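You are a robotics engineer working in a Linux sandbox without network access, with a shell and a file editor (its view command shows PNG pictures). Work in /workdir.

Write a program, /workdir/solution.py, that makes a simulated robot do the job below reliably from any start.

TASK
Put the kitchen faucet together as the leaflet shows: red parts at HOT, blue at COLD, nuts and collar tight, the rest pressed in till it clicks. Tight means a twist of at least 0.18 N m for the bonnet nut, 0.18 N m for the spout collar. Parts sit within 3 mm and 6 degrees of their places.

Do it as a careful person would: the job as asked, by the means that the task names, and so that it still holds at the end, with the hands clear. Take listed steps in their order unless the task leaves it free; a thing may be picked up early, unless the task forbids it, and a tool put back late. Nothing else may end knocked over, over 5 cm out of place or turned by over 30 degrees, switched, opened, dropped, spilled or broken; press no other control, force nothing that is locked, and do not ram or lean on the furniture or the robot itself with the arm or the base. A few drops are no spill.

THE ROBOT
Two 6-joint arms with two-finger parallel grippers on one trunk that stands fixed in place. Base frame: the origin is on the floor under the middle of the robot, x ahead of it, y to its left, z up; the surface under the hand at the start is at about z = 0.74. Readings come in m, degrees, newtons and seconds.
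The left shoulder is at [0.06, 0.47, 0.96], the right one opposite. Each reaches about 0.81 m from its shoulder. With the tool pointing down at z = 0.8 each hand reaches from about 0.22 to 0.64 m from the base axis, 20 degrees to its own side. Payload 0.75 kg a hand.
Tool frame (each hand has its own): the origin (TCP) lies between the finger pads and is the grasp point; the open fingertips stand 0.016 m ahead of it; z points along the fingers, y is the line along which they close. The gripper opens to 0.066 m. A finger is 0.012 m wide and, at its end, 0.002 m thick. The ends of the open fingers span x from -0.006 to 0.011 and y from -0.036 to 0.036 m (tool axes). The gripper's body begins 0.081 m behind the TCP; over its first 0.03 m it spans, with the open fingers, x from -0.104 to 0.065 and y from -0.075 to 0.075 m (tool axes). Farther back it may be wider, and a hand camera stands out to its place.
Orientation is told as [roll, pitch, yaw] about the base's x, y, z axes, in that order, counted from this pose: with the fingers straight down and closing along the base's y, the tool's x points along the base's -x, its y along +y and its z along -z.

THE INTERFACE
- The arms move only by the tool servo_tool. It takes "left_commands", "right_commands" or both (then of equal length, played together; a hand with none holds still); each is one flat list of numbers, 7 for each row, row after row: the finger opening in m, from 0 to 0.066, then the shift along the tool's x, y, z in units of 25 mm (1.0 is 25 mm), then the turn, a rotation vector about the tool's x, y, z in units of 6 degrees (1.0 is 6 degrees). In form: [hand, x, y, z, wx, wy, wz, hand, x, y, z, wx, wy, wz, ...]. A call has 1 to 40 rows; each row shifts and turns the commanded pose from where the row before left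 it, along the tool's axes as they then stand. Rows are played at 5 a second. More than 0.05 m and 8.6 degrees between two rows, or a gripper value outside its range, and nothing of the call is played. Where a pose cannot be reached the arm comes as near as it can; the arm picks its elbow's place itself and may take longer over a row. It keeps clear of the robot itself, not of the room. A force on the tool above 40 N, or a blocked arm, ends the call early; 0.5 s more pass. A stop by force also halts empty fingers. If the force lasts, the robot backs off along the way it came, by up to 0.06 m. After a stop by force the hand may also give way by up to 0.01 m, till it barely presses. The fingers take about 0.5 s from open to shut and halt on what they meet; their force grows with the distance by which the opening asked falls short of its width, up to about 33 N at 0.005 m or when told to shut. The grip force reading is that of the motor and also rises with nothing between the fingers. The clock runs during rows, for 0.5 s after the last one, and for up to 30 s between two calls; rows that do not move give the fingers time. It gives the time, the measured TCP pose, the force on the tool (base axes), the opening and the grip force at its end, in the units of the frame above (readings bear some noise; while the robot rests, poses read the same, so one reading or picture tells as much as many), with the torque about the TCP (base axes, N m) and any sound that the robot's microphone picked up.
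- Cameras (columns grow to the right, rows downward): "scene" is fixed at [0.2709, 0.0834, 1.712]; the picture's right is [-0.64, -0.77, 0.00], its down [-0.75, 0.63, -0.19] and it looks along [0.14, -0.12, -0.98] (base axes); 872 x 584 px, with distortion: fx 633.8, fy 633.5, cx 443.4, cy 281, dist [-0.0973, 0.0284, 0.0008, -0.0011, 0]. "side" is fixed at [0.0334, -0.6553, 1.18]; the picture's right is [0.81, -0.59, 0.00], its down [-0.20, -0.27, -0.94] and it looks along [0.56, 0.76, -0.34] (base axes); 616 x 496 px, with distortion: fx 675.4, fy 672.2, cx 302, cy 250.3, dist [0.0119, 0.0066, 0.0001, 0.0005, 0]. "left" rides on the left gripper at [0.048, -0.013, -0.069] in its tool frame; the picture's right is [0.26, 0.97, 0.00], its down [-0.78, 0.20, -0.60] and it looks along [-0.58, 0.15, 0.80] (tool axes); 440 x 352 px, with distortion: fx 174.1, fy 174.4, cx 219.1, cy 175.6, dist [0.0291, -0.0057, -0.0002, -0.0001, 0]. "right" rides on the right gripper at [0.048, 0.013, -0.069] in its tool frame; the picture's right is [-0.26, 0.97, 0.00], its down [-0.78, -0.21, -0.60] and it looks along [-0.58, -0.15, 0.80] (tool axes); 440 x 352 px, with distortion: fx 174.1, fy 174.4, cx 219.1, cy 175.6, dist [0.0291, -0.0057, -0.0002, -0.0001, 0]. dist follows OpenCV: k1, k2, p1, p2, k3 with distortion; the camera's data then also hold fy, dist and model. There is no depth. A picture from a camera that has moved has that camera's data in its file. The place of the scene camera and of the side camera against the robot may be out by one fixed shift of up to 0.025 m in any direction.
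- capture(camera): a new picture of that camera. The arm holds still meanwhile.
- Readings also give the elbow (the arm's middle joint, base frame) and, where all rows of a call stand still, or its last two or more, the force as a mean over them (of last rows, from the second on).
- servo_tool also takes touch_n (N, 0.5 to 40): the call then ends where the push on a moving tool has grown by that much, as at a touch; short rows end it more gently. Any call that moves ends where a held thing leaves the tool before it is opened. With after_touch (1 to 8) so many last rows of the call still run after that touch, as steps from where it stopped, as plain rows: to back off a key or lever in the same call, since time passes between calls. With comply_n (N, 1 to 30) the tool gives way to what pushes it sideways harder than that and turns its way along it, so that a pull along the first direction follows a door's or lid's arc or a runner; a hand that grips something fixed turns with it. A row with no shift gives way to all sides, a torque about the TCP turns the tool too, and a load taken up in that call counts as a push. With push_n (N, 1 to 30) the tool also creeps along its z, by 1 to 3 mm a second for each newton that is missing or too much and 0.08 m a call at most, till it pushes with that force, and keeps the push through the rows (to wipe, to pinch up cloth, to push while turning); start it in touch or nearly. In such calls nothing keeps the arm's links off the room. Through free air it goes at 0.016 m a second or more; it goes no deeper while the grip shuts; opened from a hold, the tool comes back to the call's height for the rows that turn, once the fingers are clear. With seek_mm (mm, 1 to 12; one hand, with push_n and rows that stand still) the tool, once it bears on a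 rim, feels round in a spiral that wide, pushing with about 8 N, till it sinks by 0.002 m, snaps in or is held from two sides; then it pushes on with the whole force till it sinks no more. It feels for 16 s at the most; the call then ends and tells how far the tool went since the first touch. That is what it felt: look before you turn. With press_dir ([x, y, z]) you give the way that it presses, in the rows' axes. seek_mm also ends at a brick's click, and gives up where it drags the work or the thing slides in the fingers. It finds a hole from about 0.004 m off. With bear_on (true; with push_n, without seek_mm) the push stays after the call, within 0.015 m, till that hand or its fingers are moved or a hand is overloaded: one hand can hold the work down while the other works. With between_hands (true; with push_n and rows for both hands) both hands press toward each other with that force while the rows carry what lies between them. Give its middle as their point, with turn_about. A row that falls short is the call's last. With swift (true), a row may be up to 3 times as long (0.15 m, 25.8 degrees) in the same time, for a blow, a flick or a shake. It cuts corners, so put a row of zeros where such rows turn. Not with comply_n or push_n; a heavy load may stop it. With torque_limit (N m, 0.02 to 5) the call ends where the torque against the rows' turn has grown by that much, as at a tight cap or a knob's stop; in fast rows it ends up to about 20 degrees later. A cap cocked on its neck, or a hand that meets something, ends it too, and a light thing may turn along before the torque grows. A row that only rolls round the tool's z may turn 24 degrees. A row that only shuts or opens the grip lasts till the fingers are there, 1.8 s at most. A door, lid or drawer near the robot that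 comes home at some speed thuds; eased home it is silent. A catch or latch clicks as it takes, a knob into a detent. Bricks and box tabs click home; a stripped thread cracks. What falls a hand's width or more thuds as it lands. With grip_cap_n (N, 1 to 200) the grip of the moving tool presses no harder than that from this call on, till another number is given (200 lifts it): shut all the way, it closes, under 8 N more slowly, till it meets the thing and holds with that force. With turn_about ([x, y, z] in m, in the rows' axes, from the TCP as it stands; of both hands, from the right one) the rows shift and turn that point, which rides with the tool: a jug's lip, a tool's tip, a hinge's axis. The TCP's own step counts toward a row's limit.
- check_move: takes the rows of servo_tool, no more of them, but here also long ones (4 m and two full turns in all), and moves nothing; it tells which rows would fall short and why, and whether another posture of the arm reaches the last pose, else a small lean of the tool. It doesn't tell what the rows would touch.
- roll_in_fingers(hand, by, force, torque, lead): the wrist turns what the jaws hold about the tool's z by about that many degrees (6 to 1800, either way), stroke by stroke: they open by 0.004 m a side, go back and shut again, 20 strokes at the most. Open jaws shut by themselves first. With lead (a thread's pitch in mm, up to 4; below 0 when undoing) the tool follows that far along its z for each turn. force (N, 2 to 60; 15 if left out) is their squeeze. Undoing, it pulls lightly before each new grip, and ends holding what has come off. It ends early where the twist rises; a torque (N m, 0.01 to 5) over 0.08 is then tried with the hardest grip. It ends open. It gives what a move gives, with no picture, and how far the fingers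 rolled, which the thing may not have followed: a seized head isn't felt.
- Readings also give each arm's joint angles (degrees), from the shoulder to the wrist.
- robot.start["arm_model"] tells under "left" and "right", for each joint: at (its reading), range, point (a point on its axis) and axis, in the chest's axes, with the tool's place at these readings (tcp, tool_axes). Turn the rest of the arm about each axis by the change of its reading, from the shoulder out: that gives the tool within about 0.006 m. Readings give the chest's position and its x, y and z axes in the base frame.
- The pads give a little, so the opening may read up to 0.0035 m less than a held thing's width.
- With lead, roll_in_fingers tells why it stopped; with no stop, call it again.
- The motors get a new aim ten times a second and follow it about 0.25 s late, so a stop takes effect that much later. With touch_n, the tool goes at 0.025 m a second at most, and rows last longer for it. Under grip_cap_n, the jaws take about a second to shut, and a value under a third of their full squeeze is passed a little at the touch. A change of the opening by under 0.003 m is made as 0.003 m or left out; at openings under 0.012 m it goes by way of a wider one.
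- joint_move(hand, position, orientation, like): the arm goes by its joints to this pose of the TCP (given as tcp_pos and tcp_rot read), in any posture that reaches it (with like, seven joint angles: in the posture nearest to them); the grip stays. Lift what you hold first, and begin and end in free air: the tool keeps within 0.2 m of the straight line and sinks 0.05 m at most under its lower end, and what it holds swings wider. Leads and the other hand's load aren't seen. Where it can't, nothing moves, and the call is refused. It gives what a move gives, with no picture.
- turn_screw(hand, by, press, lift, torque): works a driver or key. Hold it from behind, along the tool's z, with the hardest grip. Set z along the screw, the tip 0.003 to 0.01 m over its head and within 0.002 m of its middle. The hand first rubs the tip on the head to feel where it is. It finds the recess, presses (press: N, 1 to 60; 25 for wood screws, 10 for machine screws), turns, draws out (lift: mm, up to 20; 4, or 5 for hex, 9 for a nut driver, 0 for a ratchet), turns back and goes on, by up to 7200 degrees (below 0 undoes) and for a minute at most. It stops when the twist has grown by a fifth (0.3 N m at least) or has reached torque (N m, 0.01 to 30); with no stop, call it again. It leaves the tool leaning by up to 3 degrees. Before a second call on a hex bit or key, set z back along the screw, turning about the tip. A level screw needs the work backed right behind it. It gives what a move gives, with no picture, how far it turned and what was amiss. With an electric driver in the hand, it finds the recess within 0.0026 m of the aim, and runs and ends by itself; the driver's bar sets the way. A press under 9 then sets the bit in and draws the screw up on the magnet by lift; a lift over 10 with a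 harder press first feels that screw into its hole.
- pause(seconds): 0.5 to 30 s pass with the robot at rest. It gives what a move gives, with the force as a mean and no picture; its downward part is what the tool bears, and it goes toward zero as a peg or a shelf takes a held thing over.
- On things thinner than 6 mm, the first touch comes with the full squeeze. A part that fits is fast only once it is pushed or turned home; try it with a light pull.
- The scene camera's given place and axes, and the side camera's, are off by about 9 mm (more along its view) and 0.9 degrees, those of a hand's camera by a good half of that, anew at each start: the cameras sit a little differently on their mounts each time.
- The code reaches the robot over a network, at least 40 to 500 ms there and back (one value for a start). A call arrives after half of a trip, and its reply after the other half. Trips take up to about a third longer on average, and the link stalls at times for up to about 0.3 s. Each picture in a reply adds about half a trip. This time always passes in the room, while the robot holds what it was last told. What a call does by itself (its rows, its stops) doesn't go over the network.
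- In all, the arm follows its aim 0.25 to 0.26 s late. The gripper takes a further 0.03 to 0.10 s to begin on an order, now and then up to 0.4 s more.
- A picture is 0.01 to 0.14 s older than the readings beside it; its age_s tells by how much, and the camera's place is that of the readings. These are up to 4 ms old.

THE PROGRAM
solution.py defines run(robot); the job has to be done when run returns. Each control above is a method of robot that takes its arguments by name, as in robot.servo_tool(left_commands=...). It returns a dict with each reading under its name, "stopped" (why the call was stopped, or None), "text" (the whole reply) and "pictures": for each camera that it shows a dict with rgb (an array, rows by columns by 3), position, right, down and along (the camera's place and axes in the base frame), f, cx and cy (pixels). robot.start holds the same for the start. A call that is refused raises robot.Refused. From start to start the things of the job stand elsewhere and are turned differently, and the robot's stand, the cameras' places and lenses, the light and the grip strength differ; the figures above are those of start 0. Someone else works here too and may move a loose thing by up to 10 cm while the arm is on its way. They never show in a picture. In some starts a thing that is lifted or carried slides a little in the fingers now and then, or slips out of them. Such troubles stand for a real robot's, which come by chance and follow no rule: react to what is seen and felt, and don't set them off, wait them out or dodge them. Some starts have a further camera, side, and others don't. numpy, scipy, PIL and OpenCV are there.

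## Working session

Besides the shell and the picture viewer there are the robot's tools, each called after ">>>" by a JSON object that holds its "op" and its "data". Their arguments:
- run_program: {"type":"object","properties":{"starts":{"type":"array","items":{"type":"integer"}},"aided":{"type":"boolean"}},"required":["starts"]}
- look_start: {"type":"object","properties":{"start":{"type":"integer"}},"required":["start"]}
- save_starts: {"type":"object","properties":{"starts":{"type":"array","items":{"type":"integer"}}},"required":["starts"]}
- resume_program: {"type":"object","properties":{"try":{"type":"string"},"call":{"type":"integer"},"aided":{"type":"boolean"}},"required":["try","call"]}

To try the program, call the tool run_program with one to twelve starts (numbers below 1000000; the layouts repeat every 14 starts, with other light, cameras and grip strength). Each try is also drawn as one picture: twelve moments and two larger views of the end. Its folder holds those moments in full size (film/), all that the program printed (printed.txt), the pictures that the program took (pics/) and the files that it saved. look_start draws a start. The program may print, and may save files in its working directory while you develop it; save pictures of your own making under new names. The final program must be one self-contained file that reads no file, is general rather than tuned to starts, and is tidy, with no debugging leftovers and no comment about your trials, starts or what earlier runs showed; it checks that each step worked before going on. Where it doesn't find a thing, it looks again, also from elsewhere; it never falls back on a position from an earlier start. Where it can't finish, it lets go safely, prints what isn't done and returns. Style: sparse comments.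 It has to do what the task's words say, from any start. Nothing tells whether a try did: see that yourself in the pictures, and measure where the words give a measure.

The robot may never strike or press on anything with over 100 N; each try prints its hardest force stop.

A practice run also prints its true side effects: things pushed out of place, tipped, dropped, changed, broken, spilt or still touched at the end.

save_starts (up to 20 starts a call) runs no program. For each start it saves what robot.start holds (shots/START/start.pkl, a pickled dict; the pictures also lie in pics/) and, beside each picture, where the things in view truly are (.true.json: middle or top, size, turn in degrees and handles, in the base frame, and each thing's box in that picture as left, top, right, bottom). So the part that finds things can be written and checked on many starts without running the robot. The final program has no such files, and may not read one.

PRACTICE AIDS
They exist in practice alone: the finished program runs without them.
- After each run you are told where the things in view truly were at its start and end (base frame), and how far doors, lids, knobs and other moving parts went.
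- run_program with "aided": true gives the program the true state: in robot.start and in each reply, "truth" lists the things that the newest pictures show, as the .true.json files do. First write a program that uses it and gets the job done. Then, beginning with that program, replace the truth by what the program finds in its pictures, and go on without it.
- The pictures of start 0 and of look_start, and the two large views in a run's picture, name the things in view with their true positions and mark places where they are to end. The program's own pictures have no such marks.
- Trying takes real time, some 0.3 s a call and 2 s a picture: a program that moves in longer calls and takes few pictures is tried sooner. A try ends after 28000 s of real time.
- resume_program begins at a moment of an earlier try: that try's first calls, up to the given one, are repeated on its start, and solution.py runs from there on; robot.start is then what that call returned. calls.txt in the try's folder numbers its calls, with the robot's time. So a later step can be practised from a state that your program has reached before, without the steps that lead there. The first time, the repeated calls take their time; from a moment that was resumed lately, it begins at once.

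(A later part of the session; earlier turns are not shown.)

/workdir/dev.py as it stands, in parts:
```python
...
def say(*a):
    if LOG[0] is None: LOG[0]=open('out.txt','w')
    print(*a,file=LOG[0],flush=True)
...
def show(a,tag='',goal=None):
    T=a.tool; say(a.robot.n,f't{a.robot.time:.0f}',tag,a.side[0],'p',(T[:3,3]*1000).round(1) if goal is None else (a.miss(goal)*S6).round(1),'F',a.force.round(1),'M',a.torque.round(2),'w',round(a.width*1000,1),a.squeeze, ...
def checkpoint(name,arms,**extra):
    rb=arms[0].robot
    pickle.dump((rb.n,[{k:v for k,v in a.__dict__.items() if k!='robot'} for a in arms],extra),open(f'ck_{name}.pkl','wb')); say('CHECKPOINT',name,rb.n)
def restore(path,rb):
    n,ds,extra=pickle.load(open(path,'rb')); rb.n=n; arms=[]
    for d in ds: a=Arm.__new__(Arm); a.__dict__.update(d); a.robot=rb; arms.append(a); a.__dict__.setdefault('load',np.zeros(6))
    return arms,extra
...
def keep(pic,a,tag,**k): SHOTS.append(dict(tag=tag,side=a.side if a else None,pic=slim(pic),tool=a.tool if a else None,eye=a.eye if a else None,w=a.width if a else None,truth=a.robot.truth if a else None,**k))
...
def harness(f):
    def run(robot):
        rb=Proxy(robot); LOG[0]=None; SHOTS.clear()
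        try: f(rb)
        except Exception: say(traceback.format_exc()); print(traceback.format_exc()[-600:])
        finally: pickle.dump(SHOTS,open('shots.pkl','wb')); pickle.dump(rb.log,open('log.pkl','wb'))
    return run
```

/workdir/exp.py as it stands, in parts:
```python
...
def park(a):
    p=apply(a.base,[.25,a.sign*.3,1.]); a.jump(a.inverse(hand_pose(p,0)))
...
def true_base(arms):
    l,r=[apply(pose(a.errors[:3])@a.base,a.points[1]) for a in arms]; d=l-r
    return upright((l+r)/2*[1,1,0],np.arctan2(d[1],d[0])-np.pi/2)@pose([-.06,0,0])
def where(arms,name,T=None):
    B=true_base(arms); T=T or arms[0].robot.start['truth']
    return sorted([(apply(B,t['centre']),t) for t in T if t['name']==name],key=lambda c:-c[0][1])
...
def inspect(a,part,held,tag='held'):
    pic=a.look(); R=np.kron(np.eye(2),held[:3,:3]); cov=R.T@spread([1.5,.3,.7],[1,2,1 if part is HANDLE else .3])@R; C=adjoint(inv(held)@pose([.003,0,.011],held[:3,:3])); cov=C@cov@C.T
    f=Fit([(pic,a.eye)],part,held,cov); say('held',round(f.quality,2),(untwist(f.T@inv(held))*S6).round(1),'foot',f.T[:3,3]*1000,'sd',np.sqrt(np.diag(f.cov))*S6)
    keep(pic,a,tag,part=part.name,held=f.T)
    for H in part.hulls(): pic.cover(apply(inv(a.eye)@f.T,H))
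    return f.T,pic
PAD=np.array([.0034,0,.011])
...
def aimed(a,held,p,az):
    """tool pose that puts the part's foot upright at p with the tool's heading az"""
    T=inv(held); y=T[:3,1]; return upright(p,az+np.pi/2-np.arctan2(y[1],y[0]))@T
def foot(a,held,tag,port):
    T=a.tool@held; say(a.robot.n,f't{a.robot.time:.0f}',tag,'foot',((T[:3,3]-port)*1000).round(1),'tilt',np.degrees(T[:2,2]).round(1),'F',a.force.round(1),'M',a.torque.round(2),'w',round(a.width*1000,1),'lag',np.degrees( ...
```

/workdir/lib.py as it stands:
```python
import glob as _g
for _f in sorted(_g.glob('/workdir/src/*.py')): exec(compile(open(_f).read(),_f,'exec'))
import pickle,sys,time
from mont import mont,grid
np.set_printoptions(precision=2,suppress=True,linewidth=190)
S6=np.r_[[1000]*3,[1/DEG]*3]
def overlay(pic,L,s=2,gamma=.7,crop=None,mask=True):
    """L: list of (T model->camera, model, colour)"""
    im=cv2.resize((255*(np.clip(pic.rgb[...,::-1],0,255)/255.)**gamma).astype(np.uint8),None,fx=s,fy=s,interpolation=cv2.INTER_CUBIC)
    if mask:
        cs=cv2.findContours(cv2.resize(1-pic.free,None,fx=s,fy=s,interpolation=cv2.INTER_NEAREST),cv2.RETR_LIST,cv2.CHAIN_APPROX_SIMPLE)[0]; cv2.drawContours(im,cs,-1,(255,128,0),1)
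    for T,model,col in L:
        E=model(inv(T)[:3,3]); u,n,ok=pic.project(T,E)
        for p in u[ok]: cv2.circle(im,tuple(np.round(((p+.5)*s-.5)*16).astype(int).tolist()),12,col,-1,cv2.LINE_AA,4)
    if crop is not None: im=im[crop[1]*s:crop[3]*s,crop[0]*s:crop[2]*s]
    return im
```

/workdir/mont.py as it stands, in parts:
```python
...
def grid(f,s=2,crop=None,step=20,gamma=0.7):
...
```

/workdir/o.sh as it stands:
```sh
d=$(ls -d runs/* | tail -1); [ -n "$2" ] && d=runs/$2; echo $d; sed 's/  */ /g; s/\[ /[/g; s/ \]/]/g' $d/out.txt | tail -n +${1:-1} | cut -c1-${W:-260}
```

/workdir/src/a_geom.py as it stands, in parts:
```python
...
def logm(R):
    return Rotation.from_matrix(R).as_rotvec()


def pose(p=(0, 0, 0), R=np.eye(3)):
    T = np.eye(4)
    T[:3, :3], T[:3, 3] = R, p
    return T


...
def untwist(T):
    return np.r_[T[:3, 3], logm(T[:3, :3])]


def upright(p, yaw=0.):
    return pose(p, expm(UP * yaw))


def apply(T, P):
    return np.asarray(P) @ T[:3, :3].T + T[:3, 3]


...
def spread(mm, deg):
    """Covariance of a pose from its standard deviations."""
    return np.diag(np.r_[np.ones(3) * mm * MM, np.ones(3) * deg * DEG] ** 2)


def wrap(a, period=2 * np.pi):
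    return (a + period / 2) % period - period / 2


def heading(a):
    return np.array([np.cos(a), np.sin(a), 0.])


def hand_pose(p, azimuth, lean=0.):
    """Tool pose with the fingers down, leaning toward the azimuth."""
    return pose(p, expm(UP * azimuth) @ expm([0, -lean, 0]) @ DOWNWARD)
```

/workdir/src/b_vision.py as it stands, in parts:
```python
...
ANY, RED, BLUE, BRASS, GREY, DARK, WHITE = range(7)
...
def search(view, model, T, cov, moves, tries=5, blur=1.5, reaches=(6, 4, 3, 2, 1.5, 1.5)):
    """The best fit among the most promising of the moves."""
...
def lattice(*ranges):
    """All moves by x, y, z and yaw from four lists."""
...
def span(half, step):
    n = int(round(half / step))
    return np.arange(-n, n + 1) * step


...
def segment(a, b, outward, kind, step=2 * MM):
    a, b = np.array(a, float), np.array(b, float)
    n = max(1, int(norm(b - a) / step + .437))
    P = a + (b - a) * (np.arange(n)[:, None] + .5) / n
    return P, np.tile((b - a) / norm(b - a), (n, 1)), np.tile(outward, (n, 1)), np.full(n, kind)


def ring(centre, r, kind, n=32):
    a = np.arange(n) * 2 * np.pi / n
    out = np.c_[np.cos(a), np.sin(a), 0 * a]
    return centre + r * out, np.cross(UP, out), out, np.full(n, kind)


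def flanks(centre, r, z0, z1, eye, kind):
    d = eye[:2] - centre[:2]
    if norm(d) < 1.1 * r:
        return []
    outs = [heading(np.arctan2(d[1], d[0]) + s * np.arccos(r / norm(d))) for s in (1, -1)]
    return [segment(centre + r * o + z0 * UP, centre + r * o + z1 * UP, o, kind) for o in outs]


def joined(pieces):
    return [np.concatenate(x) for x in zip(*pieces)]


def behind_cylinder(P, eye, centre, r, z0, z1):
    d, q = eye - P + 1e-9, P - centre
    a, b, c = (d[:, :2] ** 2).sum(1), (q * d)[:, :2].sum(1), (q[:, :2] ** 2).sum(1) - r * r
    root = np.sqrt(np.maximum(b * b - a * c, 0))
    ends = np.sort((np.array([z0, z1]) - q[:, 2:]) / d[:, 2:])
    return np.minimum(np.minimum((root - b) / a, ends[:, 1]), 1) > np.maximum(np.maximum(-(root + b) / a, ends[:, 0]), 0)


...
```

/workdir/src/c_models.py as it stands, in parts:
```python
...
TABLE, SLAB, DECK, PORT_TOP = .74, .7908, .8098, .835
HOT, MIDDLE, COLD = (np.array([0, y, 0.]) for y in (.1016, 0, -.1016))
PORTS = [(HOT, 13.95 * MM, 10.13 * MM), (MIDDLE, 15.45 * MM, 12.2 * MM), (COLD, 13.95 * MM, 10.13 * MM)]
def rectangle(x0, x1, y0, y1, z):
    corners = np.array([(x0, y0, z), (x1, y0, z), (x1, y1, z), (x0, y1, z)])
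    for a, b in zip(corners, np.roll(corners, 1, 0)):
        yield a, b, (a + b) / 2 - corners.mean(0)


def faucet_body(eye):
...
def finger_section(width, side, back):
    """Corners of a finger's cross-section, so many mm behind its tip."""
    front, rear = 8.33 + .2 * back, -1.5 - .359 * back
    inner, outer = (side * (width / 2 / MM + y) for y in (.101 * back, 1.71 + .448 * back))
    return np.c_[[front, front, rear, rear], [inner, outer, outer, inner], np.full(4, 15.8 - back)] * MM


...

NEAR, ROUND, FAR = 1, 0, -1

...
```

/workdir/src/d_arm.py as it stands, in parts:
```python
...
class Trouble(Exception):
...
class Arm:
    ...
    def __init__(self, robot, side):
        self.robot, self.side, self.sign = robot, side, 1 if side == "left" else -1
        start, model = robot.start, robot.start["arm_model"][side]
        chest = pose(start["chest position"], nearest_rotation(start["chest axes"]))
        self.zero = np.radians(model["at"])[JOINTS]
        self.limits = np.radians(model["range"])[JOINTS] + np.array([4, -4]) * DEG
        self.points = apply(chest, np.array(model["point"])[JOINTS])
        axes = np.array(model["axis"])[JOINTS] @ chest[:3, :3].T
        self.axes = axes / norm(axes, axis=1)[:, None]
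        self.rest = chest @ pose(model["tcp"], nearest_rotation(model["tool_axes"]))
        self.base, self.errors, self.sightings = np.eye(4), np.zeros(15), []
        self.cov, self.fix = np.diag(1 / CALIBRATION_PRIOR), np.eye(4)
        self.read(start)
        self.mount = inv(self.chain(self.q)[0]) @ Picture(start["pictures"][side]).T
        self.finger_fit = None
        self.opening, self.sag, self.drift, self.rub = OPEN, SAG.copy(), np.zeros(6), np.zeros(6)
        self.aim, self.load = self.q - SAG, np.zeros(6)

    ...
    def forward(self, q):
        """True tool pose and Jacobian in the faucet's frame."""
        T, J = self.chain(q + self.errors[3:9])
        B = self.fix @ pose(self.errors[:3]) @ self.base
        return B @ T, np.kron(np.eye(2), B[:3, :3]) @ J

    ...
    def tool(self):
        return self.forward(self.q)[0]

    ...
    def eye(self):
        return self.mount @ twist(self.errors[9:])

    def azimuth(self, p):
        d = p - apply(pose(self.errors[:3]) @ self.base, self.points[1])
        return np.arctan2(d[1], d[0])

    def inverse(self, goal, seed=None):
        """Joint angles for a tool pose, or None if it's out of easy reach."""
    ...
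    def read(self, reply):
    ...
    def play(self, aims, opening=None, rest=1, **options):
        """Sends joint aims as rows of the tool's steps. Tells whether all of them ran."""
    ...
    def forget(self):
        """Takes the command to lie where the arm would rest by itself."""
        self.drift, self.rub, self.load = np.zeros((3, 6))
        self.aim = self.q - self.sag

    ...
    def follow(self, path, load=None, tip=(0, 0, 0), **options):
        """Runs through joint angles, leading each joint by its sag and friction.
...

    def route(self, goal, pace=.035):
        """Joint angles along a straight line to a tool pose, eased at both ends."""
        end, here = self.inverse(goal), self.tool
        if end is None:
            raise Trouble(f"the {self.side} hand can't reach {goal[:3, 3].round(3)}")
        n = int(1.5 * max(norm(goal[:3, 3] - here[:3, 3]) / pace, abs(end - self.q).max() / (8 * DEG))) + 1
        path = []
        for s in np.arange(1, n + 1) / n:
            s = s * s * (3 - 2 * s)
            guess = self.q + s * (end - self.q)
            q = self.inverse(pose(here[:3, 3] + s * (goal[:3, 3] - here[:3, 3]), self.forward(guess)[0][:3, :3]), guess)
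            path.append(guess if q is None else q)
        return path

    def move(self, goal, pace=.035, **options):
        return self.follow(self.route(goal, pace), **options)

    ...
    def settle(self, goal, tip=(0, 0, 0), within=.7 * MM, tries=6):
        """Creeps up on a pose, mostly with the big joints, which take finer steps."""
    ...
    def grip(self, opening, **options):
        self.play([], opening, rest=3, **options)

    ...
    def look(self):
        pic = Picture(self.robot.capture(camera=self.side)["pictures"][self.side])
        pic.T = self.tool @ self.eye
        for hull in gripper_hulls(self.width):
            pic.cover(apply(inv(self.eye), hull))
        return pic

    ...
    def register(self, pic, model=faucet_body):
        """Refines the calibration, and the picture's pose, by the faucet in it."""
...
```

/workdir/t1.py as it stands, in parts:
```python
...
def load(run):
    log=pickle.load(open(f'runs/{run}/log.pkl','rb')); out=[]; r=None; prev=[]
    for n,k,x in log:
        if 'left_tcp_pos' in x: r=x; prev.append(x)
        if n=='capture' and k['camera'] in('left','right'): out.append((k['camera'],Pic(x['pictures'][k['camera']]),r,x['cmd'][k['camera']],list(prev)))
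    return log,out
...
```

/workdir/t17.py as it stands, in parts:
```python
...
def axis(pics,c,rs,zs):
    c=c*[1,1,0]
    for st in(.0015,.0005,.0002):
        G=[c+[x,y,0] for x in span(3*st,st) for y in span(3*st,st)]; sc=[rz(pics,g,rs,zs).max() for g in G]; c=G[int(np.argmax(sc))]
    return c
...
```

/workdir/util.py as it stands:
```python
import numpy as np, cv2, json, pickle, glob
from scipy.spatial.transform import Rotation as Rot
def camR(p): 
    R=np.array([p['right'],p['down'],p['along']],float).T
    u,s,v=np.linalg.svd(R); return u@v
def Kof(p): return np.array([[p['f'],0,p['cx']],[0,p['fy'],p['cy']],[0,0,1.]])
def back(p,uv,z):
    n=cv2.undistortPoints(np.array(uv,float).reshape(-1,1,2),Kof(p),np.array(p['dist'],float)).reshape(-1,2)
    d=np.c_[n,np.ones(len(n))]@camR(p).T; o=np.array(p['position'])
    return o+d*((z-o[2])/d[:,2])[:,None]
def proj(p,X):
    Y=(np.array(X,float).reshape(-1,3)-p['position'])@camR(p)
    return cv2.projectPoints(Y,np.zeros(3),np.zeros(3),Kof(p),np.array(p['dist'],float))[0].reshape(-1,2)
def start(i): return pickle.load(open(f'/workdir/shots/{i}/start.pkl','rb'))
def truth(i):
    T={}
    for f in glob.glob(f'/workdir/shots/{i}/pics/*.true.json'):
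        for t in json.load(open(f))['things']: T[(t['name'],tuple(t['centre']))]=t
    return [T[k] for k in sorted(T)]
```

View /workdir/v/a.png

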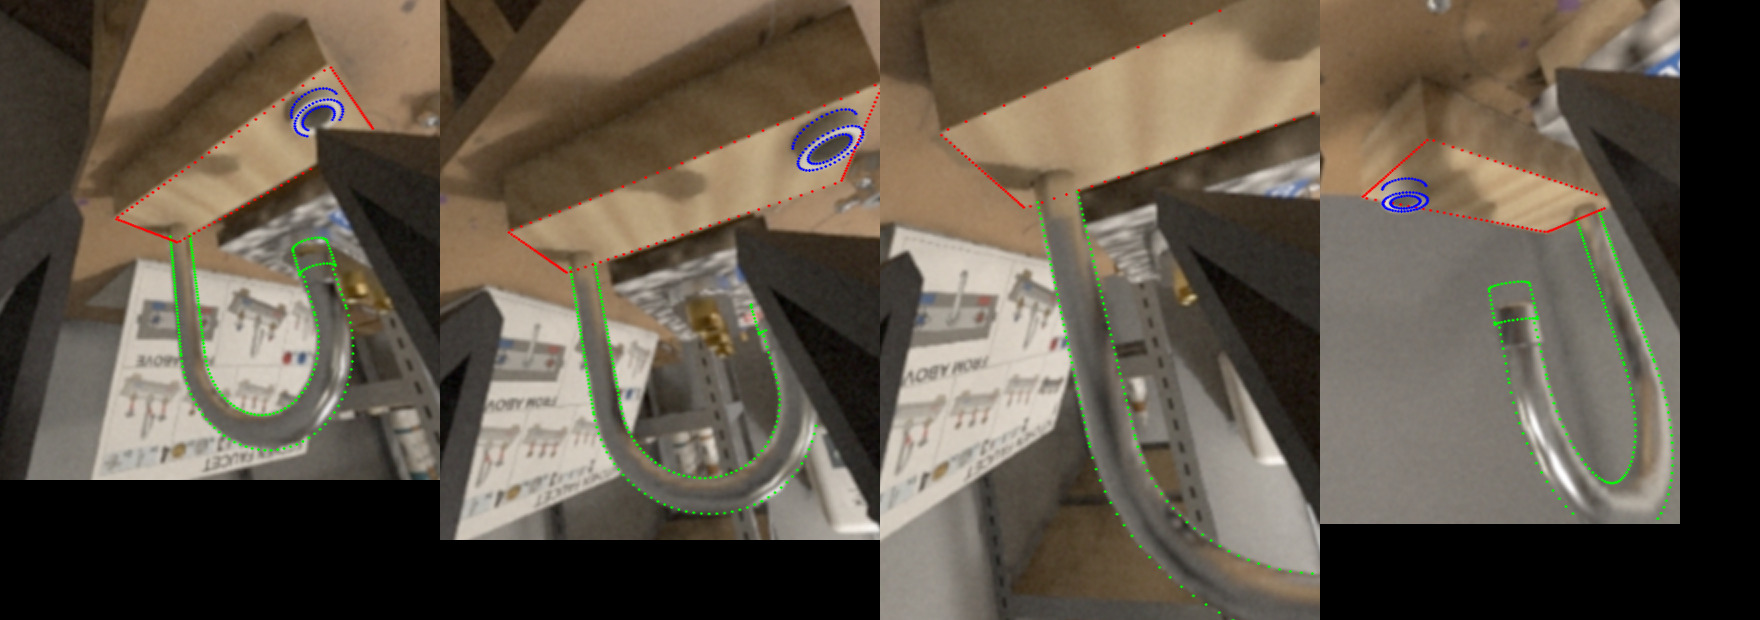

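```bash
cd /workdir
python3 - <<'EOF'
s=open('src/c_models.py').read()
a=s.index("NEAR, ROUND, FAR")
s=s[:a]+'''def grid(low, high, step):
    return np.array(list(itertools.product(*(np.linspace(a, b, int((b - a) / step) + 2) for a, b in zip(low, high)))))


GRIPPER_BODY = np.concatenate([grid(*box) for box in (
    ((-30, -76, -105), (26, 76, -80), 14), ((-116, -26, -137), (-60, 26, -96), 14), ((-60, -16, -135), (-30, 16, -105), 17),
    ((26, -27, -92), (66, 27, -62), 14), ((-35, -35, -230), (35, 35, -105), 24))]) * MM


def gripper_points(width):
    blades = [finger_section(width, side, back) for side in (1, -1) for back in (0, 4, 9, 15, 22, 30, 40, 50)]
    knuckle = grid((-.03, width / 2 + .008, -.075), (.021, width / 2 + .032, -.042), .018)
    return np.concatenate([GRIPPER_BODY, knuckle, knuckle * [1, -1, 1], *blades, *((b + np.roll(b, 1, 0)) / 2 for b in blades)])


def outside(excess):
    """Signed distance from a box, given how far a point exceeds it along each axis."""
    return norm(np.maximum(excess, 0), axis=-1) + np.minimum(excess.max(-1), 0)


def box_distance(P, low, high):
    return outside(np.maximum(np.array(low) - P, P - high))


def cylinder_distance(P, r, z0, z1):
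    return outside(np.c_[norm(P[:, :2], axis=1) - r, np.maximum(z0 - P[:, 2], P[:, 2] - z1)])


NEAR, ROUND, FAR = 1, 0, -1


class Part:
    """A round part, in mm from its foot: solids (radius, from, to), rims (radius, height, kind, side)
    and walls (radius, from, to, kind)."""

    period = 0.

    def __init__(self, name, solids, rims, walls=()):
        self.name, self.solids = name, np.array(solids) * MM
        self.rims = [(r * MM, z * MM, kind, side) for r, z, kind, side in rims]
        self.walls = [(r * MM, z0 * MM, z1 * MM, kind) for r, z0, z1, kind in walls]
        self.radius, _, self.height = self.solids.max(0)
        self.points = np.concatenate(self.hulls())

    def pieces(self, eye):
        for r, z, kind, side in self.rims:
            rim = ring(z * UP, r, kind, 16 + 2 * int(r / MM))
            yield [e[side * (rim[2] @ eye - r) >= 0] for e in rim]
        for r, z0, z1, kind in self.walls:
            yield from flanks(np.zeros(3), r, z0, z1, eye, kind)

    def hides(self, P, eye):
        return np.any([behind_cylinder(P, eye, np.zeros(3), r - .5 * MM, z0, z1 - 1.5 * MM) for r, z0, z1 in self.solids], 0)

    def hulls(self):
        return [np.r_[ring(z0 * UP, r, 0, 12)[0], ring(z1 * UP, r, 0, 12)[0]] for r, z0, z1 in self.solids]

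    def distance(self, P):
        return np.min([cylinder_distance(P, *solid) for solid in self.solids], 0)

    def __call__(self, eye):
        edges = joined(self.pieces(eye))
        seen = ~self.hides(edges[0], eye)
        return [e[seen] for e in edges]


class Handle(Part):
    period = np.pi / 2
    balls = [23.7 * MM * heading(a) + 22 * MM * UP for a in np.arange(4) * np.pi / 2]

    def pieces(self, eye):
        yield from super().pieces(eye)
        for ball in self.balls:
            out = ball * [1, 1, 0] / norm(ball[:2])
            across = np.cross(out, eye - ball) / norm(np.cross(out, eye - ball))
            for side in (across, -across):
                yield segment(ball - .012 * out + .0028 * side, ball - .005 * out + .0028 * side, side, GREY, 1.5 * MM)
            along = np.cross(eye - ball, across) / norm(eye - ball)
            a = np.radians(np.arange(-120, 121, 24))[:, None]
            rim = np.cos(a) * along + np.sin(a) * across
            yield ball + .0048 * rim, np.cos(a) * across - np.sin(a) * along, rim, np.full(len(a), GREY)

    def hulls(self):
        cube = np.array(list(itertools.product((-.005, .005), repeat=3)))
        return super().hulls() + [np.r_[ball + cube, ball * [0, 0, 1] + cube] for ball in self.balls]

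    def distance(self, P):
        return np.minimum(super().distance(P), cylinder_distance(P, .029, .017, .027))


class Spout(Part):
    """The gooseneck, with its outlet toward -x."""

    period, tube, bend, shoulder, outlet = 2 * np.pi, 8.9 * MM, .055, .153, np.array([-.11, 0, 0])

    def __init__(self, name, lowest):
        a = np.linspace(0, np.pi, 50)[:, None]
        rise = np.arange(lowest, self.shoulder, .003)[:, None]
        self.line = np.r_[rise * UP, self.bend * (np.cos(a) - 1) * [1, 0, 0] + (self.shoulder + self.bend * np.sin(a)) * UP,
                          self.outlet + np.arange(.15, .14, -.003)[:, None] * UP]
        super().__init__(name, [(8.9, 0, 217)], [])

    def pieces(self, eye):
        along = np.gradient(self.line, axis=0)
        along /= norm(along, axis=1)[:, None]
        toward = eye - self.line
        toward -= along * (toward * along).sum(1)[:, None]
        far = norm(toward, axis=1)[:, None]
        k = np.minimum(self.tube / far, .9)
        for side in (1, -1):
            out = (side * np.cross(along, toward) * np.sqrt(1 - k * k) + k * toward) / far
            yield self.line + self.tube * out, along, out, np.full(len(out), ANY)
        yield from flanks(self.outlet, .0108, .122, .138, eye, ANY)

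    def hides(self, P, eye):
        return np.zeros(len(P), bool)

    def hulls(self):
        line = np.r_[np.zeros((1, 3)), self.line[::5], [self.outlet + .13 * UP]]
        ball = np.r_[np.eye(3), -np.eye(3)] * .011
        return [np.r_[a + ball, b + ball] for a, b in zip(line, line[1:])]

    def distance(self, P):
        x, z = P[:, 0] + self.bend, P[:, 2] - self.shoulder
        legs = np.minimum(np.hypot(x - self.bend, np.maximum(-P[:, 2], 0)), np.hypot(x + self.bend, np.maximum(.128 - P[:, 2], 0)))
        return np.hypot(np.where(z > 0, np.hypot(x, z) - self.bend, legs), P[:, 1]) - .011


class Board:
    """A wooden block that parts come in."""

    period = 2 * np.pi

    def __init__(self, name, low, high):
        self.name, self.low, self.high = name, np.array(low) * MM, np.array(high) * MM

    def distance(self, P):
        return box_distance(P, self.low, self.high)

    def __call__(self, eye):
        return joined(segment(*side, ANY, 5 * MM) for side in rectangle(*np.c_[self.low, self.high][:2].ravel(), self.high[2]))


def cartridge(name, colour):
    return Part(name, [(10, 0, 25), (12.45, 25, 28), (8.2, 28, 40), (3.9, 40, 56)],
                [(3.25, 56, ANY, ROUND), (8, 38.4, colour, FAR), (8.2, 28, colour, NEAR), (3.9, 40, ANY, NEAR),
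                 (12.45, 28, ANY, ROUND), (12.45, 25, ANY, NEAR)],
                [(3.9, 41, 55, ANY), (8.2, 29, 38, colour), (10, 15, 24, ANY)])


def button(name, colour):
    return Part(name, [(3.5, 0, 5), (9.3, 5, 15)], [(9, 14, colour, FAR), (9, 5, colour, NEAR)], [(9.1, 6, 13, colour)])


RED_CARTRIDGE, BLUE_CARTRIDGE = cartridge("red cartridge", RED), cartridge("blue cartridge", BLUE)
RED_BUTTON, BLUE_BUTTON = button("red button", RED), button("blue button", BLUE)
NUT = Part("bonnet nut", [(17, 16, 18.2), (18.9, 0, 16)],
           [(17, 18.2, ANY, ROUND), (8.55, 16.8, ANY, ROUND), (18.9, 1.2, BRASS, NEAR)], [(18.9, 2, 15, BRASS)])
COLLAR = Part("spout collar", [(18.5, 23, 25.1), (20.4, 0, 23)], [(18.45, 25.1, GREY, ROUND), (9.72, 23.95, ANY, ROUND)])
HANDLE = Handle("cross handle", [(14.5, 0, 6), (11, 6, 32.1)], [(11, 32.1, GREY, ROUND), (4.5, 31.3, ANY, ROUND)])
BUSHING = Part("spout bushing", [(12, 0, 20), (13.6, 20, 29)],
               [(13.5, 29, WHITE, FAR), (13.3, 29, ANY, NEAR), (9.1, 29, DARK, ROUND), (13.6, 20, ANY, NEAR)], [(13.6, 21, 28, ANY)])
SPOUT = Spout("spout", .05)
SPOUT_BOARD, CARTRIDGE_BOARD = Board("spout board", (-95, -36, 0), (95, 36, 44)), Board("cartridge board", (-102, -40, 0), (102, 40, 18))
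'''
open('src/c_models.py','w').write(s)

s=open('src/d_arm.py').read()
a=s.index("    def route("); b=s.index("    def move(")
s=s[:a]+'''    def route(self, goal, pace=.035, start=None):
        """Joint angles along a straight line to a tool pose, eased at both ends."""
        start = self.q if start is None else start
        end, here = self.inverse(goal), self.forward(start)[0]
        if end is None:
            raise Trouble(f"the {self.side} hand can't reach {goal[:3, 3].round(3)}")
        n = int(1.5 * max(norm(goal[:3, 3] - here[:3, 3]) / pace, abs(end - start).max() / (8 * DEG))) + 1
        path = []
        for s in np.arange(1, n + 1) / n:
            s = s * s * (3 - 2 * s)
            guess = start + s * (end - start)
            q = self.inverse(pose(here[:3, 3] + s * (goal[:3, 3] - here[:3, 3]), self.forward(guess)[0][:3, :3]), guess)
            path.append(guess if q is None else q)
        return path

'''+s[b:]
s=s.replace("        self.finger_fit = None\n","        self.finger_fit = self.thing = self.held = None\n")
open('src/d_arm.py','w').write(s)
EOF
sed -i 's/from mont import mont,grid/from mont import mont/' lib.py
cat > src/e_room.py <<'EOF'


# ---------------------------------------------------------------- the work area

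class Thing:
    def __init__(self, shape, T, fitted=False):
        self.shape, self.T, self.fitted = shape, T, fitted

    @property
    def p(self):
        return self.T[:3, 3]


class Room:
    """What stands where, in the faucet's frame."""

    def __init__(self):
        self.things = []

    def faucet(self, eye):
        """The edges of the faucet as far as it's built."""
        fitted = [(t.shape, t.T, apply(inv(t.T), eye)) for t in self.things if t.fitted and t.shape is not SPOUT]
        edges = joined([faucet_body(eye)] + [placed(T, shape(near)) for shape, T, near in fitted])
        seen = np.ones(len(edges[0]), bool)
        for shape, T, near in fitted:
            seen &= ~shape.hides(apply(inv(T), edges[0]), near)
        return [e[seen] for e in edges]

    def gap(self, P, skip=()):
        """The least distance from points to the furniture and the things."""
        leaflet = np.c_[.11 + .4 * (P[:, 2] - TABLE) - P[:, 0], abs(P[:, 1] - .07) - .26, P[:, 2] - 1.02]
        gaps = [P[:, 2].min() - TABLE, outside(leaflet).min(), box_distance(P, (-.0643, -.159, 0), (.0643, .159, SLAB)).min(),
                box_distance(P, (-.031, -.135, 0), (.031, .135, DECK)).min()]
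        gaps += [cylinder_distance(P - centre, outer, 0, PORT_TOP).min() for centre, outer, _ in PORTS]
        for thing in self.things:
            near = P[norm(P - thing.p, axis=1) < (.3 if thing.shape.period > np.pi else .11)]
            if thing not in skip and len(near):
                gaps.append(thing.shape.distance(apply(inv(thing.T), near)).min())
        return min(gaps)

    def travel(self, arm, goal, opening=None, margin=.025):
        """Takes a hand to a pose by a way that keeps clear of everything."""
        body = gripper_points(max(arm.width, opening or 0))
        if arm.thing:
            body = np.r_[body, apply(arm.held, arm.thing.shape.points)]
        gap = lambda T: self.gap(apply(T, body), [arm.thing])
        ends, best = [(T[:3, 3], gap(T)) for T in (arm.tool, goal)], (-np.inf, None)
        if arm.inverse(goal) is None:
            raise Trouble(f"the {arm.side} hand can't reach {goal[:3, 3].round(3)}")
        for stops in self.detours(arm, goal):
            if any(arm.inverse(stop) is None for stop in stops):
                continue
            path, slack = [arm.q], np.inf
            for stop in stops + [goal]:
                path += arm.route(stop, start=path[-1])
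            for a, b in zip(path, path[1:]):
                for T in (arm.forward((a + b) / 2)[0], arm.forward(b)[0]):
                    slack = min(slack, gap(T) - min(margin, *(g + .15 * norm(T[:3, 3] - p) for p, g in ends)))
                if slack < best[0]:
                    break
            best = max(best, (slack, path[1:]), key=lambda b: b[0])
            if slack > -.002:
                break
        if best[0] < -.015:
            raise Trouble(f"no free way for the {arm.side} hand to {goal[:3, 3].round(3)}")
        return arm.follow(best[1], opening=opening)

    @staticmethod
    def detours(arm, goal):
        """Lists of stops on the way to a pose, the shorter ones first."""
        def over(T, z, back):
            stop = pose(-back * heading(arm.azimuth(T[:3, 3])) + max(0, z - T[2, 3]) * UP) @ T
            return [stop] if norm(stop - T) > .005 else []

        here, ways = arm.tool, [[]]
        for z, back in itertools.product(np.arange(.86, 1.15, .04), (0, .05, .1)):
            hub = hand_pose([-.21, arm.sign * .12, z], -arm.sign * 10 * DEG)
            ways += [over(here, z, back) + via + over(goal, z, back) for via in ([], [hub])]
        length = lambda way: norm(np.diff([T[:3, 3] for T in [here, *way, goal]], axis=0), axis=1).sum() + .02 * len(way)
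        return sorted(ways, key=length)
EOF
python3 - <<'EOF'
s=open('/workdir/src/b_vision.py').read()
s=s.replace('''def behind_cylinder(''','''def placed(T, edges):
    return apply(T, edges[0]), edges[1] @ T[:3, :3].T, edges[2] @ T[:3, :3].T, edges[3]


def behind_cylinder(''')
open('/workdir/src/b_vision.py','w').write(s)
EOF
cat >> exp.py <<'EOF'
NAMES={'red valve cartridge':RED_CARTRIDGE,'blue valve cartridge':BLUE_CARTRIDGE,'red index button':RED_BUTTON,'blue index button':BLUE_BUTTON,'bonnet nut':NUT,'spout collar':COLLAR,'cross handle':HANDLE,'spout bushing':BUSHING,'spout board':SPOUT_BOARD,'cartridge board':CARTRIDGE_BOARD,'gooseneck spout':SPOUT}
def true_room(truth,B):
    room=Room()
    for t in truth:
        if t['name'] not in NAMES: continue
        sh=NAMES[t['name']]; T=B@upright([*t['centre'][:2],t['foot_top_z'][0]],(t['yaw']+90)*DEG)
        if sh is SPOUT: T=T@pose([.0565,0,0])
        room.things.append(Thing(sh,T))
    return room
def thing(room,shape,key=None): return min([t for t in room.things if t.shape is shape and not t.fitted],key=key or (lambda t:0))
EOF
cat > t24.py <<'EOF'
from exp import *
import util
L,R=restore('runs/007_start0/ck_cal.pkl',type('o',(),{})())[0]; R.thing=None
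room=true_room(util.truth(0),pose([-.51,0,0]))
def gmap(a,p,w,skip,azs=range(-90,121,15),leans=range(0,61,10)):
    print(p); print('    ',' '.join(f'{az:4d}' for az in azs))
    for l in leans:
        row=[]
        for az in azs:
            T=hand_pose(p,az*DEG,l*DEG)@pose(-PAD); q=a.inverse(T); row.append('   .' if q is None else '%4.0f'%(1000*room.gap(apply(T,gripper_points(w)),skip)))
        print(f'{l:4d}',' '.join(row))
b=thing(room,BUSHING); s=thing(room,SPOUT); t0=time.time()
gmap(R,b.p+.028*UP,.042,[b,thing(room,SPOUT_BOARD)]); gmap(R,COLD+UP*.836,.052,[]); gmap(R,s.p+UP*.09,.05,[s]); print(time.time()-t0,len(gripper_points(.05)))
R.follow=lambda path,**k:print(len(path),[ (R.forward(q)[0][:3,3]*1000).round() for q in path[::5]])
t0=time.time(); room.travel(R,hand_pose([0,-.1,.88],45*DEG,10*DEG)); print(time.time()-t0)
R.q=R.inverse(hand_pose([.06,-.28,.84],80*DEG,45*DEG)); t0=time.time(); room.travel(R,hand_pose([0,-.1,.88],45*DEG,10*DEG)); print(time.time()-t0)
EOF
python3 t24.py
```

```text
[-0.09 -0.25  0.79]
      -90  -75  -60  -45  -30  -15    0   15   30   45   60   75   90  105  120
   0   -3   -9   -6   -4   -9   -9   -6   -9   -8   -7   -6   -6  -10  -10   -6
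  10  -10  -10   -7   -7   -8    0   -4  -10   -7   -9  -10   -4    2   -7   -7
  20   -8  -11   -6   -9    2    7   -4   -6   -9   -8   -9    0    8    3  -10
  30   -7   -9   -9    1   12   11    3    7    .    7    4    9   14   14    3
  40   -8   -5    1   11   21   24    .    .    .    .    .   25   25   23   12
  50   -3    3   11   20   32    .    .    .    .    .    .    .   41   33   22
  60   -4   11   14   13    .    .    .    .    .    .    .    .   34   34   32
[ 0.   -0.1   0.84]
      -90  -75  -60  -45  -30  -15    0   15   30   45   60   75   90  105  120
   0   -6   -8   -8   11   12   12   12   12   12   12   12   12   12   12   12
  10    .    .   10   12   12   12   12   12   12   12   12   12   12   12   12
  20    .    .    .   12   12   12   12   12    7   10   12   12   12   12   12
  30    .    .    .   12   12   12   12   11   -1   10    2   -4   -1   -2   -2
  40    .    .    .   12   12   12   12   10   -9    .   -4   -9   -7   -7   -7
  50    .    .    .    .   12   12   12    .    .    .    .   -8   -8   -8  -10
  60    .    .    .    .   12   12    .    .    .    .    .    .   -8   -8    .
[ 0.06 -0.22  0.83]
      -90  -75  -60  -45  -30  -15    0   15   30   45   60   75   90  105  120
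   0   43   43   40   41   43   32    6   10    9   22   43   39   43   43   42
  10   41   42   42   42   42   40   34   36   34   42   42   42   42   42   38
  20    .    .   42   42   42   42   42   42   42   42   42   42   42   42   37
  30    .    .   39   37   41   41   41   41   41   41   41   41   41   41   37
  40    .    .   26   23   32   41   41   41   41   41   41   41   41   41    .
  50    .    .   11    9   23   37    .    .    .    .   41   41   41   41    .
  60    .    .    .   -4   11    .    .    .    .    .    .   41   41   41    .
1.0306260585784912 755
17 [array([-257., -274., 1003.]), array([-158., -207.,  979.]), array([ -31., -121.,  948.]), array([  -0., -100.,  896.])]
0.17130541801452637
32 [array([  58., -281.,  846.]), array([  25., -293.,  973.]), array([  11., -290., 1020.]), array([  -8., -230., 1020.]), array([ -31., -158., 1020.]), array([ -37., -130., 1012.]), array([  -2., -102.,  888.])]
0.9610693454742432
```

```bash
cd /workdir && cat >> exp.py <<'EOF'
def locate2(a,room,th,wide=.012):
    pic=a.look(); a.register(pic,room.faucet); part=th.shape; y=part.period>0
    f=search((pic,pic.T),part,th.T,spread([2,2,.3],[.3,.3,5 if y else .01] if part is not SPOUT else [1,1,3]),lattice(span(wide,.001),span(wide,.001),[0],span(12*DEG,4*DEG) if y and wide>.005 else [0]),3,blur=1,reaches=(3,2,1.5,1.5))
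    say('locate',part.name,round(f.quality,2),untwist(inv(th.T)@f.T)*S6); keep(pic,a,'locate',part=part.name,T=f.T); th.T=f.T
def pick2(a,room,th,gz,az,lean,w,back=None,wide=.012):
    part=th.shape; G=lambda:hand_pose(apply(th.T,gz*UP),az() if callable(az) else az,lean)@pose(-PAD)
    off=(lambda d:G()@pose([0,0,-d])) if back else (lambda d:pose(UP*d)@G())
    room.travel(a,off(back or part.height-gz+.025),w); locate2(a,room,th,wide)
    a.move(off(.012 if not back else .02),pace=.012); locate2(a,room,th,.002); g=G()
    a.move(g,pace=.006); a.settle(g,PAD,.8*MM,4); show(a,'at',g); locate2(a,room,th,.001); a.grip(0); show(a,'grip',g)
    held=inv(a.tool)@th.T; held[1,3]-=apply(held,gz*UP)[1]
    for dz in ([.035] if part is not SPOUT else [.02,.02,.02]): a.move(pose(UP*dz)@a.tool,pace=.006); show(a,'lift')
    a.held,_=inspect(a,part,held); a.thing=th
def insert2(a,room,port,mouth,az,zs,Fs,yaw=None):
    """mouth: foot height (mm over PORT_TOP) at first contact"""
    th=a.thing; part=th.shape; P=port+UP*PORT_TOP
    A=lambda z:aimed(a,a.held,P+UP*z*MM,az) if yaw is None else upright(P+UP*z*MM,yaw)@inv(a.held)
    room.travel(a,A(mouth+18))
    for z in(mouth+3,):
        a.held,pic=inspect(a,part,a.held); say(a.register(pic,room.faucet),untwist(a.fix)*S6); keep(pic,a,'hover',held=a.held); tip=a.held[:3,3]
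        a.move(A(z),pace=.005); say(a.settle(A(z),tip,.6*MM,4)); foot(a,a.held,'hover',P)
    a.held,pic=inspect(a,part,a.held); say(a.register(pic,room.faucet),untwist(a.fix)*S6); keep(pic,a,'hover',held=a.held); tip=a.held[:3,3]; a.settle(A(z),tip,.6*MM,3); foot(a,a.held,'hover',P)
    for z in zs:
        a.move(A(z),pace=.004,load=np.zeros(3)); foot(a,a.held,f'z{z}',P); zz=((a.tool@a.held)[2,3]-PORT_TOP)/MM
        if zz>z+2.5: break
    for F in Fs:
        zz=((a.tool@a.held)[2,3]-PORT_TOP)/MM
        a.move(A(zz),load=-UP*F,tip=tip,rest=2); foot(a,a.held,f'F{F}',P)
    h,_=inspect(a,part,a.held); return A
def release(a,w,up=.04):
    a.play([],w,rest=3); th=a.thing; th.T=a.tool@a.held; a.thing=None; show(a,'open'); a.forget(); a.move(pose(UP*up)@a.tool,pace=.01); keep(a.look(),a,'after'); return th
EOF
cat > solution.py <<'EOF'
import sys; sys.path.insert(0,'/workdir')
from exp import *
def main(rb):
    arms,e=restore('/workdir/runs/009_start0/ck_tight.pkl',rb); L,R=arms; a=L
    for x in arms: x.thing=None
    import util; room=true_room(util.truth(0),true_base(arms))
    for sh,z in((RED_CARTRIDGE,-25),(NUT,-10)): t=thing(room,sh,lambda t:-t.p[1]); t.T=pose(HOT+UP*(PORT_TOP+z*MM)); t.fitted=True
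    a.grip(.052); a.move(pose(UP*.06)@a.tool)
    th=thing(room,HANDLE,lambda t:-t.p[1]); yaw=lambda:logm(th.T[:3,:3])[2]
    pick2(a,room,th,.0305,lambda:-53*DEG+wrap(yaw()+45*DEG+53*DEG,np.pi/2),10*DEG,.04)
    checkpoint('handle',arms,room=room)
    y=logm((a.tool@a.held)[:3,:3])[2]
    insert2(a,room,HOT,31,None,(28,24,20,16,12,8,5),(4,8,12,17,22,27,33,0),yaw=y-wrap(y,np.pi/2))
    t=release(a,.04); t.fitted=True; checkpoint('handle2',arms,room=room)
    room.travel(a,hand_pose([-.2,.2,1.],0)); park(a); a=R
    th=thing(room,BUSHING); pick2(a,room,th,.0275,-20*DEG,35*DEG,.042,back=.04)
    checkpoint('bushing',arms,room=room)
    insert2(a,room,MIDDLE,0,a.azimuth(MIDDLE),(-3,-8,-14,-18,-21),(4,8,15,22,0))
    t=release(a,.042); t.fitted=True; checkpoint('bushing2',arms,room=room)
run=harness(main)
EOF
python3 - <<'EOF'
s=open('/workdir/dev.py').read()
s=s.replace('''    pickle.dump((rb.n,[{k:v for k,v in a.__dict__.items() if k!='robot'} for a in arms],extra),open(f'ck_{name}.pkl','wb')); say('CHECKPOINT',name,rb.n)''',
'''    P(open(f'ck_{name}.pkl','wb')).dump((rb.n,[{k:v for k,v in a.__dict__.items() if k!='robot'} for a in arms],extra)); say('CHECKPOINT',name,rb.n)''')
s=s.replace("pickle.load(open(path,'rb')); rb.n","U(open(path,'rb')).load(); rb.n")
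s=s.replace("def checkpoint(",'''SHAPES={k:v for k,v in globals().items() if isinstance(v,(Part,Board))}
class P(pickle.Pickler):
    def persistent_id(s,o): return next((k for k,v in SHAPES.items() if v is o),None)
class U(pickle.Unpickler):
    def persistent_load(s,k): return SHAPES[k]
def checkpoint(''')
open('/workdir/dev.py','w').write(s)
EOF
python3 -c "import solution"
```

```text
(no output)
```

>>> {"op": "resume_program", "data": {"try": "009_start0", "call": 194, "aided": true}}

```text
start 0: the program ran to its end; ended at 436 s after 76 calls; force stops 1, the hardest at 40 N; side effects: none; picture: runs/013_start0/film.png
truly, at the start (base frame, m): red valve cartridge middle [0.429, 0.197, 0.772], turned -62.0 degrees; blue valve cartridge middle [0.478, 0.223, 0.772], turned -62.0 degrees; spout bushing middle [0.423, -0.247, 0.778], turned -91.0 degrees; bonnet nut middle [0.29, 0.197, 0.749], turned -89.0 degrees; bonnet nut middle [0.347, 0.052, 0.749], turned -88.0 degrees; cross handle middle [0.415, 0.003, 0.756], turned -98.0 degrees; cross handle middle [0.362, -0.123, 0.756], turned -56.0 degrees; red index button middle [0.522, 0.247, 0.76], turned -62.0 degrees; blue index button middle [0.562, 0.268, 0.76], turned -62.0 degrees; spout collar middle [0.289, -0.029, 0.752], turned -75.0 degrees; gooseneck spout middle [0.518, -0.215, 0.852], turned -91.0 degrees; cartridge board middle [0.493, 0.232, 0.749], turned -62.0 degrees; spout board middle [0.499, -0.232, 0.762], turned -91.0 degrees
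truly, at the end (base frame, m): blue valve cartridge middle [0.477, 0.224, 0.772], turned -62.0 degrees; spout bushing middle [0.51, 0.0, 0.829], turned -26.0 degrees; bonnet nut middle [0.51, 0.102, 0.834], turned -37.0 degrees; bonnet nut middle [0.347, 0.052, 0.749], turned -88.0 degrees; cross handle middle [0.51, 0.102, 0.868], turned -92.0 degrees; cross handle middle [0.362, -0.123, 0.756], turned -56.0 degrees; red index button middle [0.521, 0.247, 0.76], turned -62.0 degrees; blue index button middle [0.561, 0.269, 0.76], turned -62.0 degrees; spout collar middle [0.289, -0.029, 0.752], turned -75.0 degrees; gooseneck spout middle [0.516, -0.215, 0.852], turned -91.0 degrees; spout board middle [0.497, -0.234, 0.762], turned -90.0 degrees; cartridge board middle [0.493, 0.232, 0.749], turned -62.0 degrees; faucet leaflet middle [0.769, 0.073, 0.873], turned -80.0 degrees
```

```bash
cd /workdir && sh o.sh | sed 's/lag \[[^]]*\]//; s/sd \[[^]]*\]//'
```

```text
runs/013_start0
locate cross handle 0.59 [-2.42 5.76 -0.03 -0.03 -0.01 -1.03]
locate cross handle 0.5 [0.51 0.47 0.05 -0.02 -0.03 1.89]
205 t353 at l p [3.9 -0.5 3.1 -0.6 -0.5 -0.2] F [-9.4 8.4 -1.9] M [-0.05 -0.11 0.05] w 40.1 0.1  
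locate cross handle 0.66 [-0.6 -0.14 0.05 0. -0.01 2.08]
207 t354 grip l p [-3.3 -1.9 1.9 -0.2 -0.2 -0.8] F [-4.4 3.9 -0.] M [-0.04 -0.04 0.01] w 25.2 32.8  
208 t357 lift l p [-90.8 14.6 785.7] F [2.5 -6.6 -18.1] M [-0.17 0.08 -0.07] w 25.2 33.0  
held 0.61 [-1.6 0.4 -0.6 0.2 0.3 0.3] foot [7.61 0.28 38.32] 
CHECKPOINT handle 209
held 0.3 [-0.4 0. 0. 0. 0.6 -0.2] foot [7.59 0.28 38.28] 
True [-0.11 0.2 -0.2 0.01 0.01 0.01]
False
216 t367 hover foot [-0.9 2.2 34.4] tilt [-0.1 -0.3] F [-2.5 5.2 5.9] M [0.01 -0.24 0.01] w 21.1  
held 0.28 [-0.5 0. -0.2 0.1 -0.1 -0.1] foot [7. 0.26 38.08] 
True [-0.06 0.33 -0.11 0.01 0.01 0.04]
218 t368 hover foot [-0.1 0.3 34.8] tilt [-0. 0.] F [-3.4 4.5 4.3] M [0.22 0.04 -0.07] w 21.1  
219 t370 z28 foot [0.4 -0.3 34.6] tilt [-0.3 0.2] F [-0.9 1. 10.4] M [0.09 0.12 -0.05] w 21.1  
220 t371 F4 foot [-0.4 0.2 34.5] tilt [-0. 0.] F [1. -0. 7.9] M [-0.12 -0.06 0.09] w 21.1  
221 t373 F8 foot [-2.1 1.6 33.9] tilt [0.4 -0.3] F [0.2 0.4 12.4] M [-0.08 -0.06 0.11] w 21.1  
222 t374 F12 foot [-2.1 1.7 33.8] tilt [0.4 -0.3] F [0.6 0.4 17.6] M [-0.14 -0.08 -0.09] w 21.1  
223 t376 F17 foot [-2.6 2. 33.5] tilt [0.4 -0.4] F [-0.7 1.4 21.2] M [-0.25 -0.22 -0.04] w 21.1  
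224 t377 F22 foot [-2.5 2. 33.4] tilt [0.4 -0.4] F [-0.1 1.2 27.1] M [-0.13 -0.09 -0.01] w 21.1  
225 t378 F27 foot [-2.4 2.3 33.1] tilt [0.5 -0.4] F [0.3 0.4 30.5] M [-0.23 -0.23 0.03] w 21.1  
226 t379 F33 foot [-3.5 3.3 34.] tilt [0.5 -0.9] F [-11.7 9.5 -2.2] M [-0.07 -0.08 0.04] w 21.1  {'stopped': 'stopped in row 3 (left hand): the force on the tool passed its limit at 40 N (the readings are from after the '}
227 t381 F0 foot [0.5 0. 30.8] tilt [-0. -0.] F [-8.1 6.5 0.2] M [0.15 0.07 0.09] w 21.1  
held 0.29 [-0.5 -0. -0. 0. -1. 0.1] foot [5.88 0.27 38.18] 
229 t382 open l p [0.8 100.9 904.6] F [-7. 5.4 -0.1] M [0.06 0.11 0.07] w 40.1 0.0  
CHECKPOINT handle2 231
locate spout bushing 0.49 [1.87 6.23 0.06 -0. 0.01 0.]
locate spout bushing 0.47 [0.25 -0.01 -0.02 0.02 -0.01 -0.]
242 t400 at r p [-0.8 -0.6 -0.6 -0.1 0.4 -0.2] F [4.5 5.5 4.8] M [-0.13 0.02 -0.02] w 41.5 0.1  
locate spout bushing 0.4 [0.07 -0.74 -0.04 0.02 0.01 0.]
244 t401 grip r p [-0.3 1. -0.8 0.1 0.2 -0.1] F [1.9 2.6 4.5] M [-0.03 -0.16 -0.09] w 25.2 32.8  
245 t404 lift r p [-92.3 -249.4 838.1] F [0.5 0.8 -6.9] M [0.12 -0.06 0.06] w 25.2 32.9  
held 0.53 [-0.8 -0.1 0.3 -0.1 1.8 0.] foot [20.39 0. 33.52] 
CHECKPOINT bushing 246
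held 0.53 [-0.1 -0. 0.2 -0.1 0.1 0.] foot [20.32 0.04 33.74] 
True [0.44 -0.78 -0.15 -0.04 -0.03 -0.03]
False
253 t416 hover foot [0.7 -0.5 3.] tilt [-0.3 0.3] F [10.3 11.1 -2.6] M [-0.16 0.11 0.03] w 25.2  
held 0.49 [-0. -0. 0.1 -0. -0.1 0.] foot [20.2 -0. 33.89] 
True [0.47 0.29 -0.09 0.01 -0.04 -0.01]
257 t419 hover foot [-0.9 -1.6 1.4] tilt [-0.1 0.5] F [-2. -2.5 -4.4] M [0.09 -0.1 0.02] w 25.2  
258 t421 z-3 foot [-0.1 0.4 -3.2] tilt [0.2 -0.1] F [-8.2 -7.3 1.7] M [-0.07 0.05 -0.05] w 25.2  
259 t422 z-8 foot [0.1 0.5 -7.2] tilt [0.3 -0.] F [0.9 0.1 4.3] M [-0.14 0.1 -0.03] w 25.2  
260 t423 z-14 foot [0. 0.6 -12.1] tilt [0.2 0.1] F [1.7 1.7 3.2] M [-0.14 0.12 0.03] w 25.2  
261 t425 z-18 foot [0.1 0.7 -15.4] tilt [0.3 0.1] F [1. 1.5 3.8] M [-0.16 0.15 -0.09] w 25.2  
262 t426 F4 foot [-0.5 -0.7 -18.6] tilt [0.3 0.4] F [1.5 0.5 3.] M [0.24 -0.21 0.06] w 25.2  
263 t427 F8 foot [-0.4 -0.6 -20.3] tilt [0.5 0.3] F [3.4 2.5 8.6] M [0.05 -0.07 0.01] w 25.2  
264 t429 F15 foot [-0.4 -0.7 -20.2] tilt [0.4 0.3] F [6.2 5.1 15.4] M [0.16 -0.11 -0.04] w 25.2  
265 t430 F22 foot [-0.5 -1. -20.2] tilt [0.5 0.3] F [6.1 5.4 17.9] M [0.32 -0.32 -0.19] w 25.2  
266 t432 F0 foot [0.3 0.4 -20.6] tilt [0.1 0.1] F [2.4 1.5 3.] M [-0.15 0.12 0.03] w 25.2  
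held 0.64 [-0.4 -0. 0.4 0.1 0.4 -0.] foot [19.99 -0.09 34.16] 
268 t434 open r p [-3.6 -1.8 853.3] F [0.1 -0.1 2.5] M [0.01 -0.06 0.] w 42.2 0.0  
CHECKPOINT bushing2 270
```

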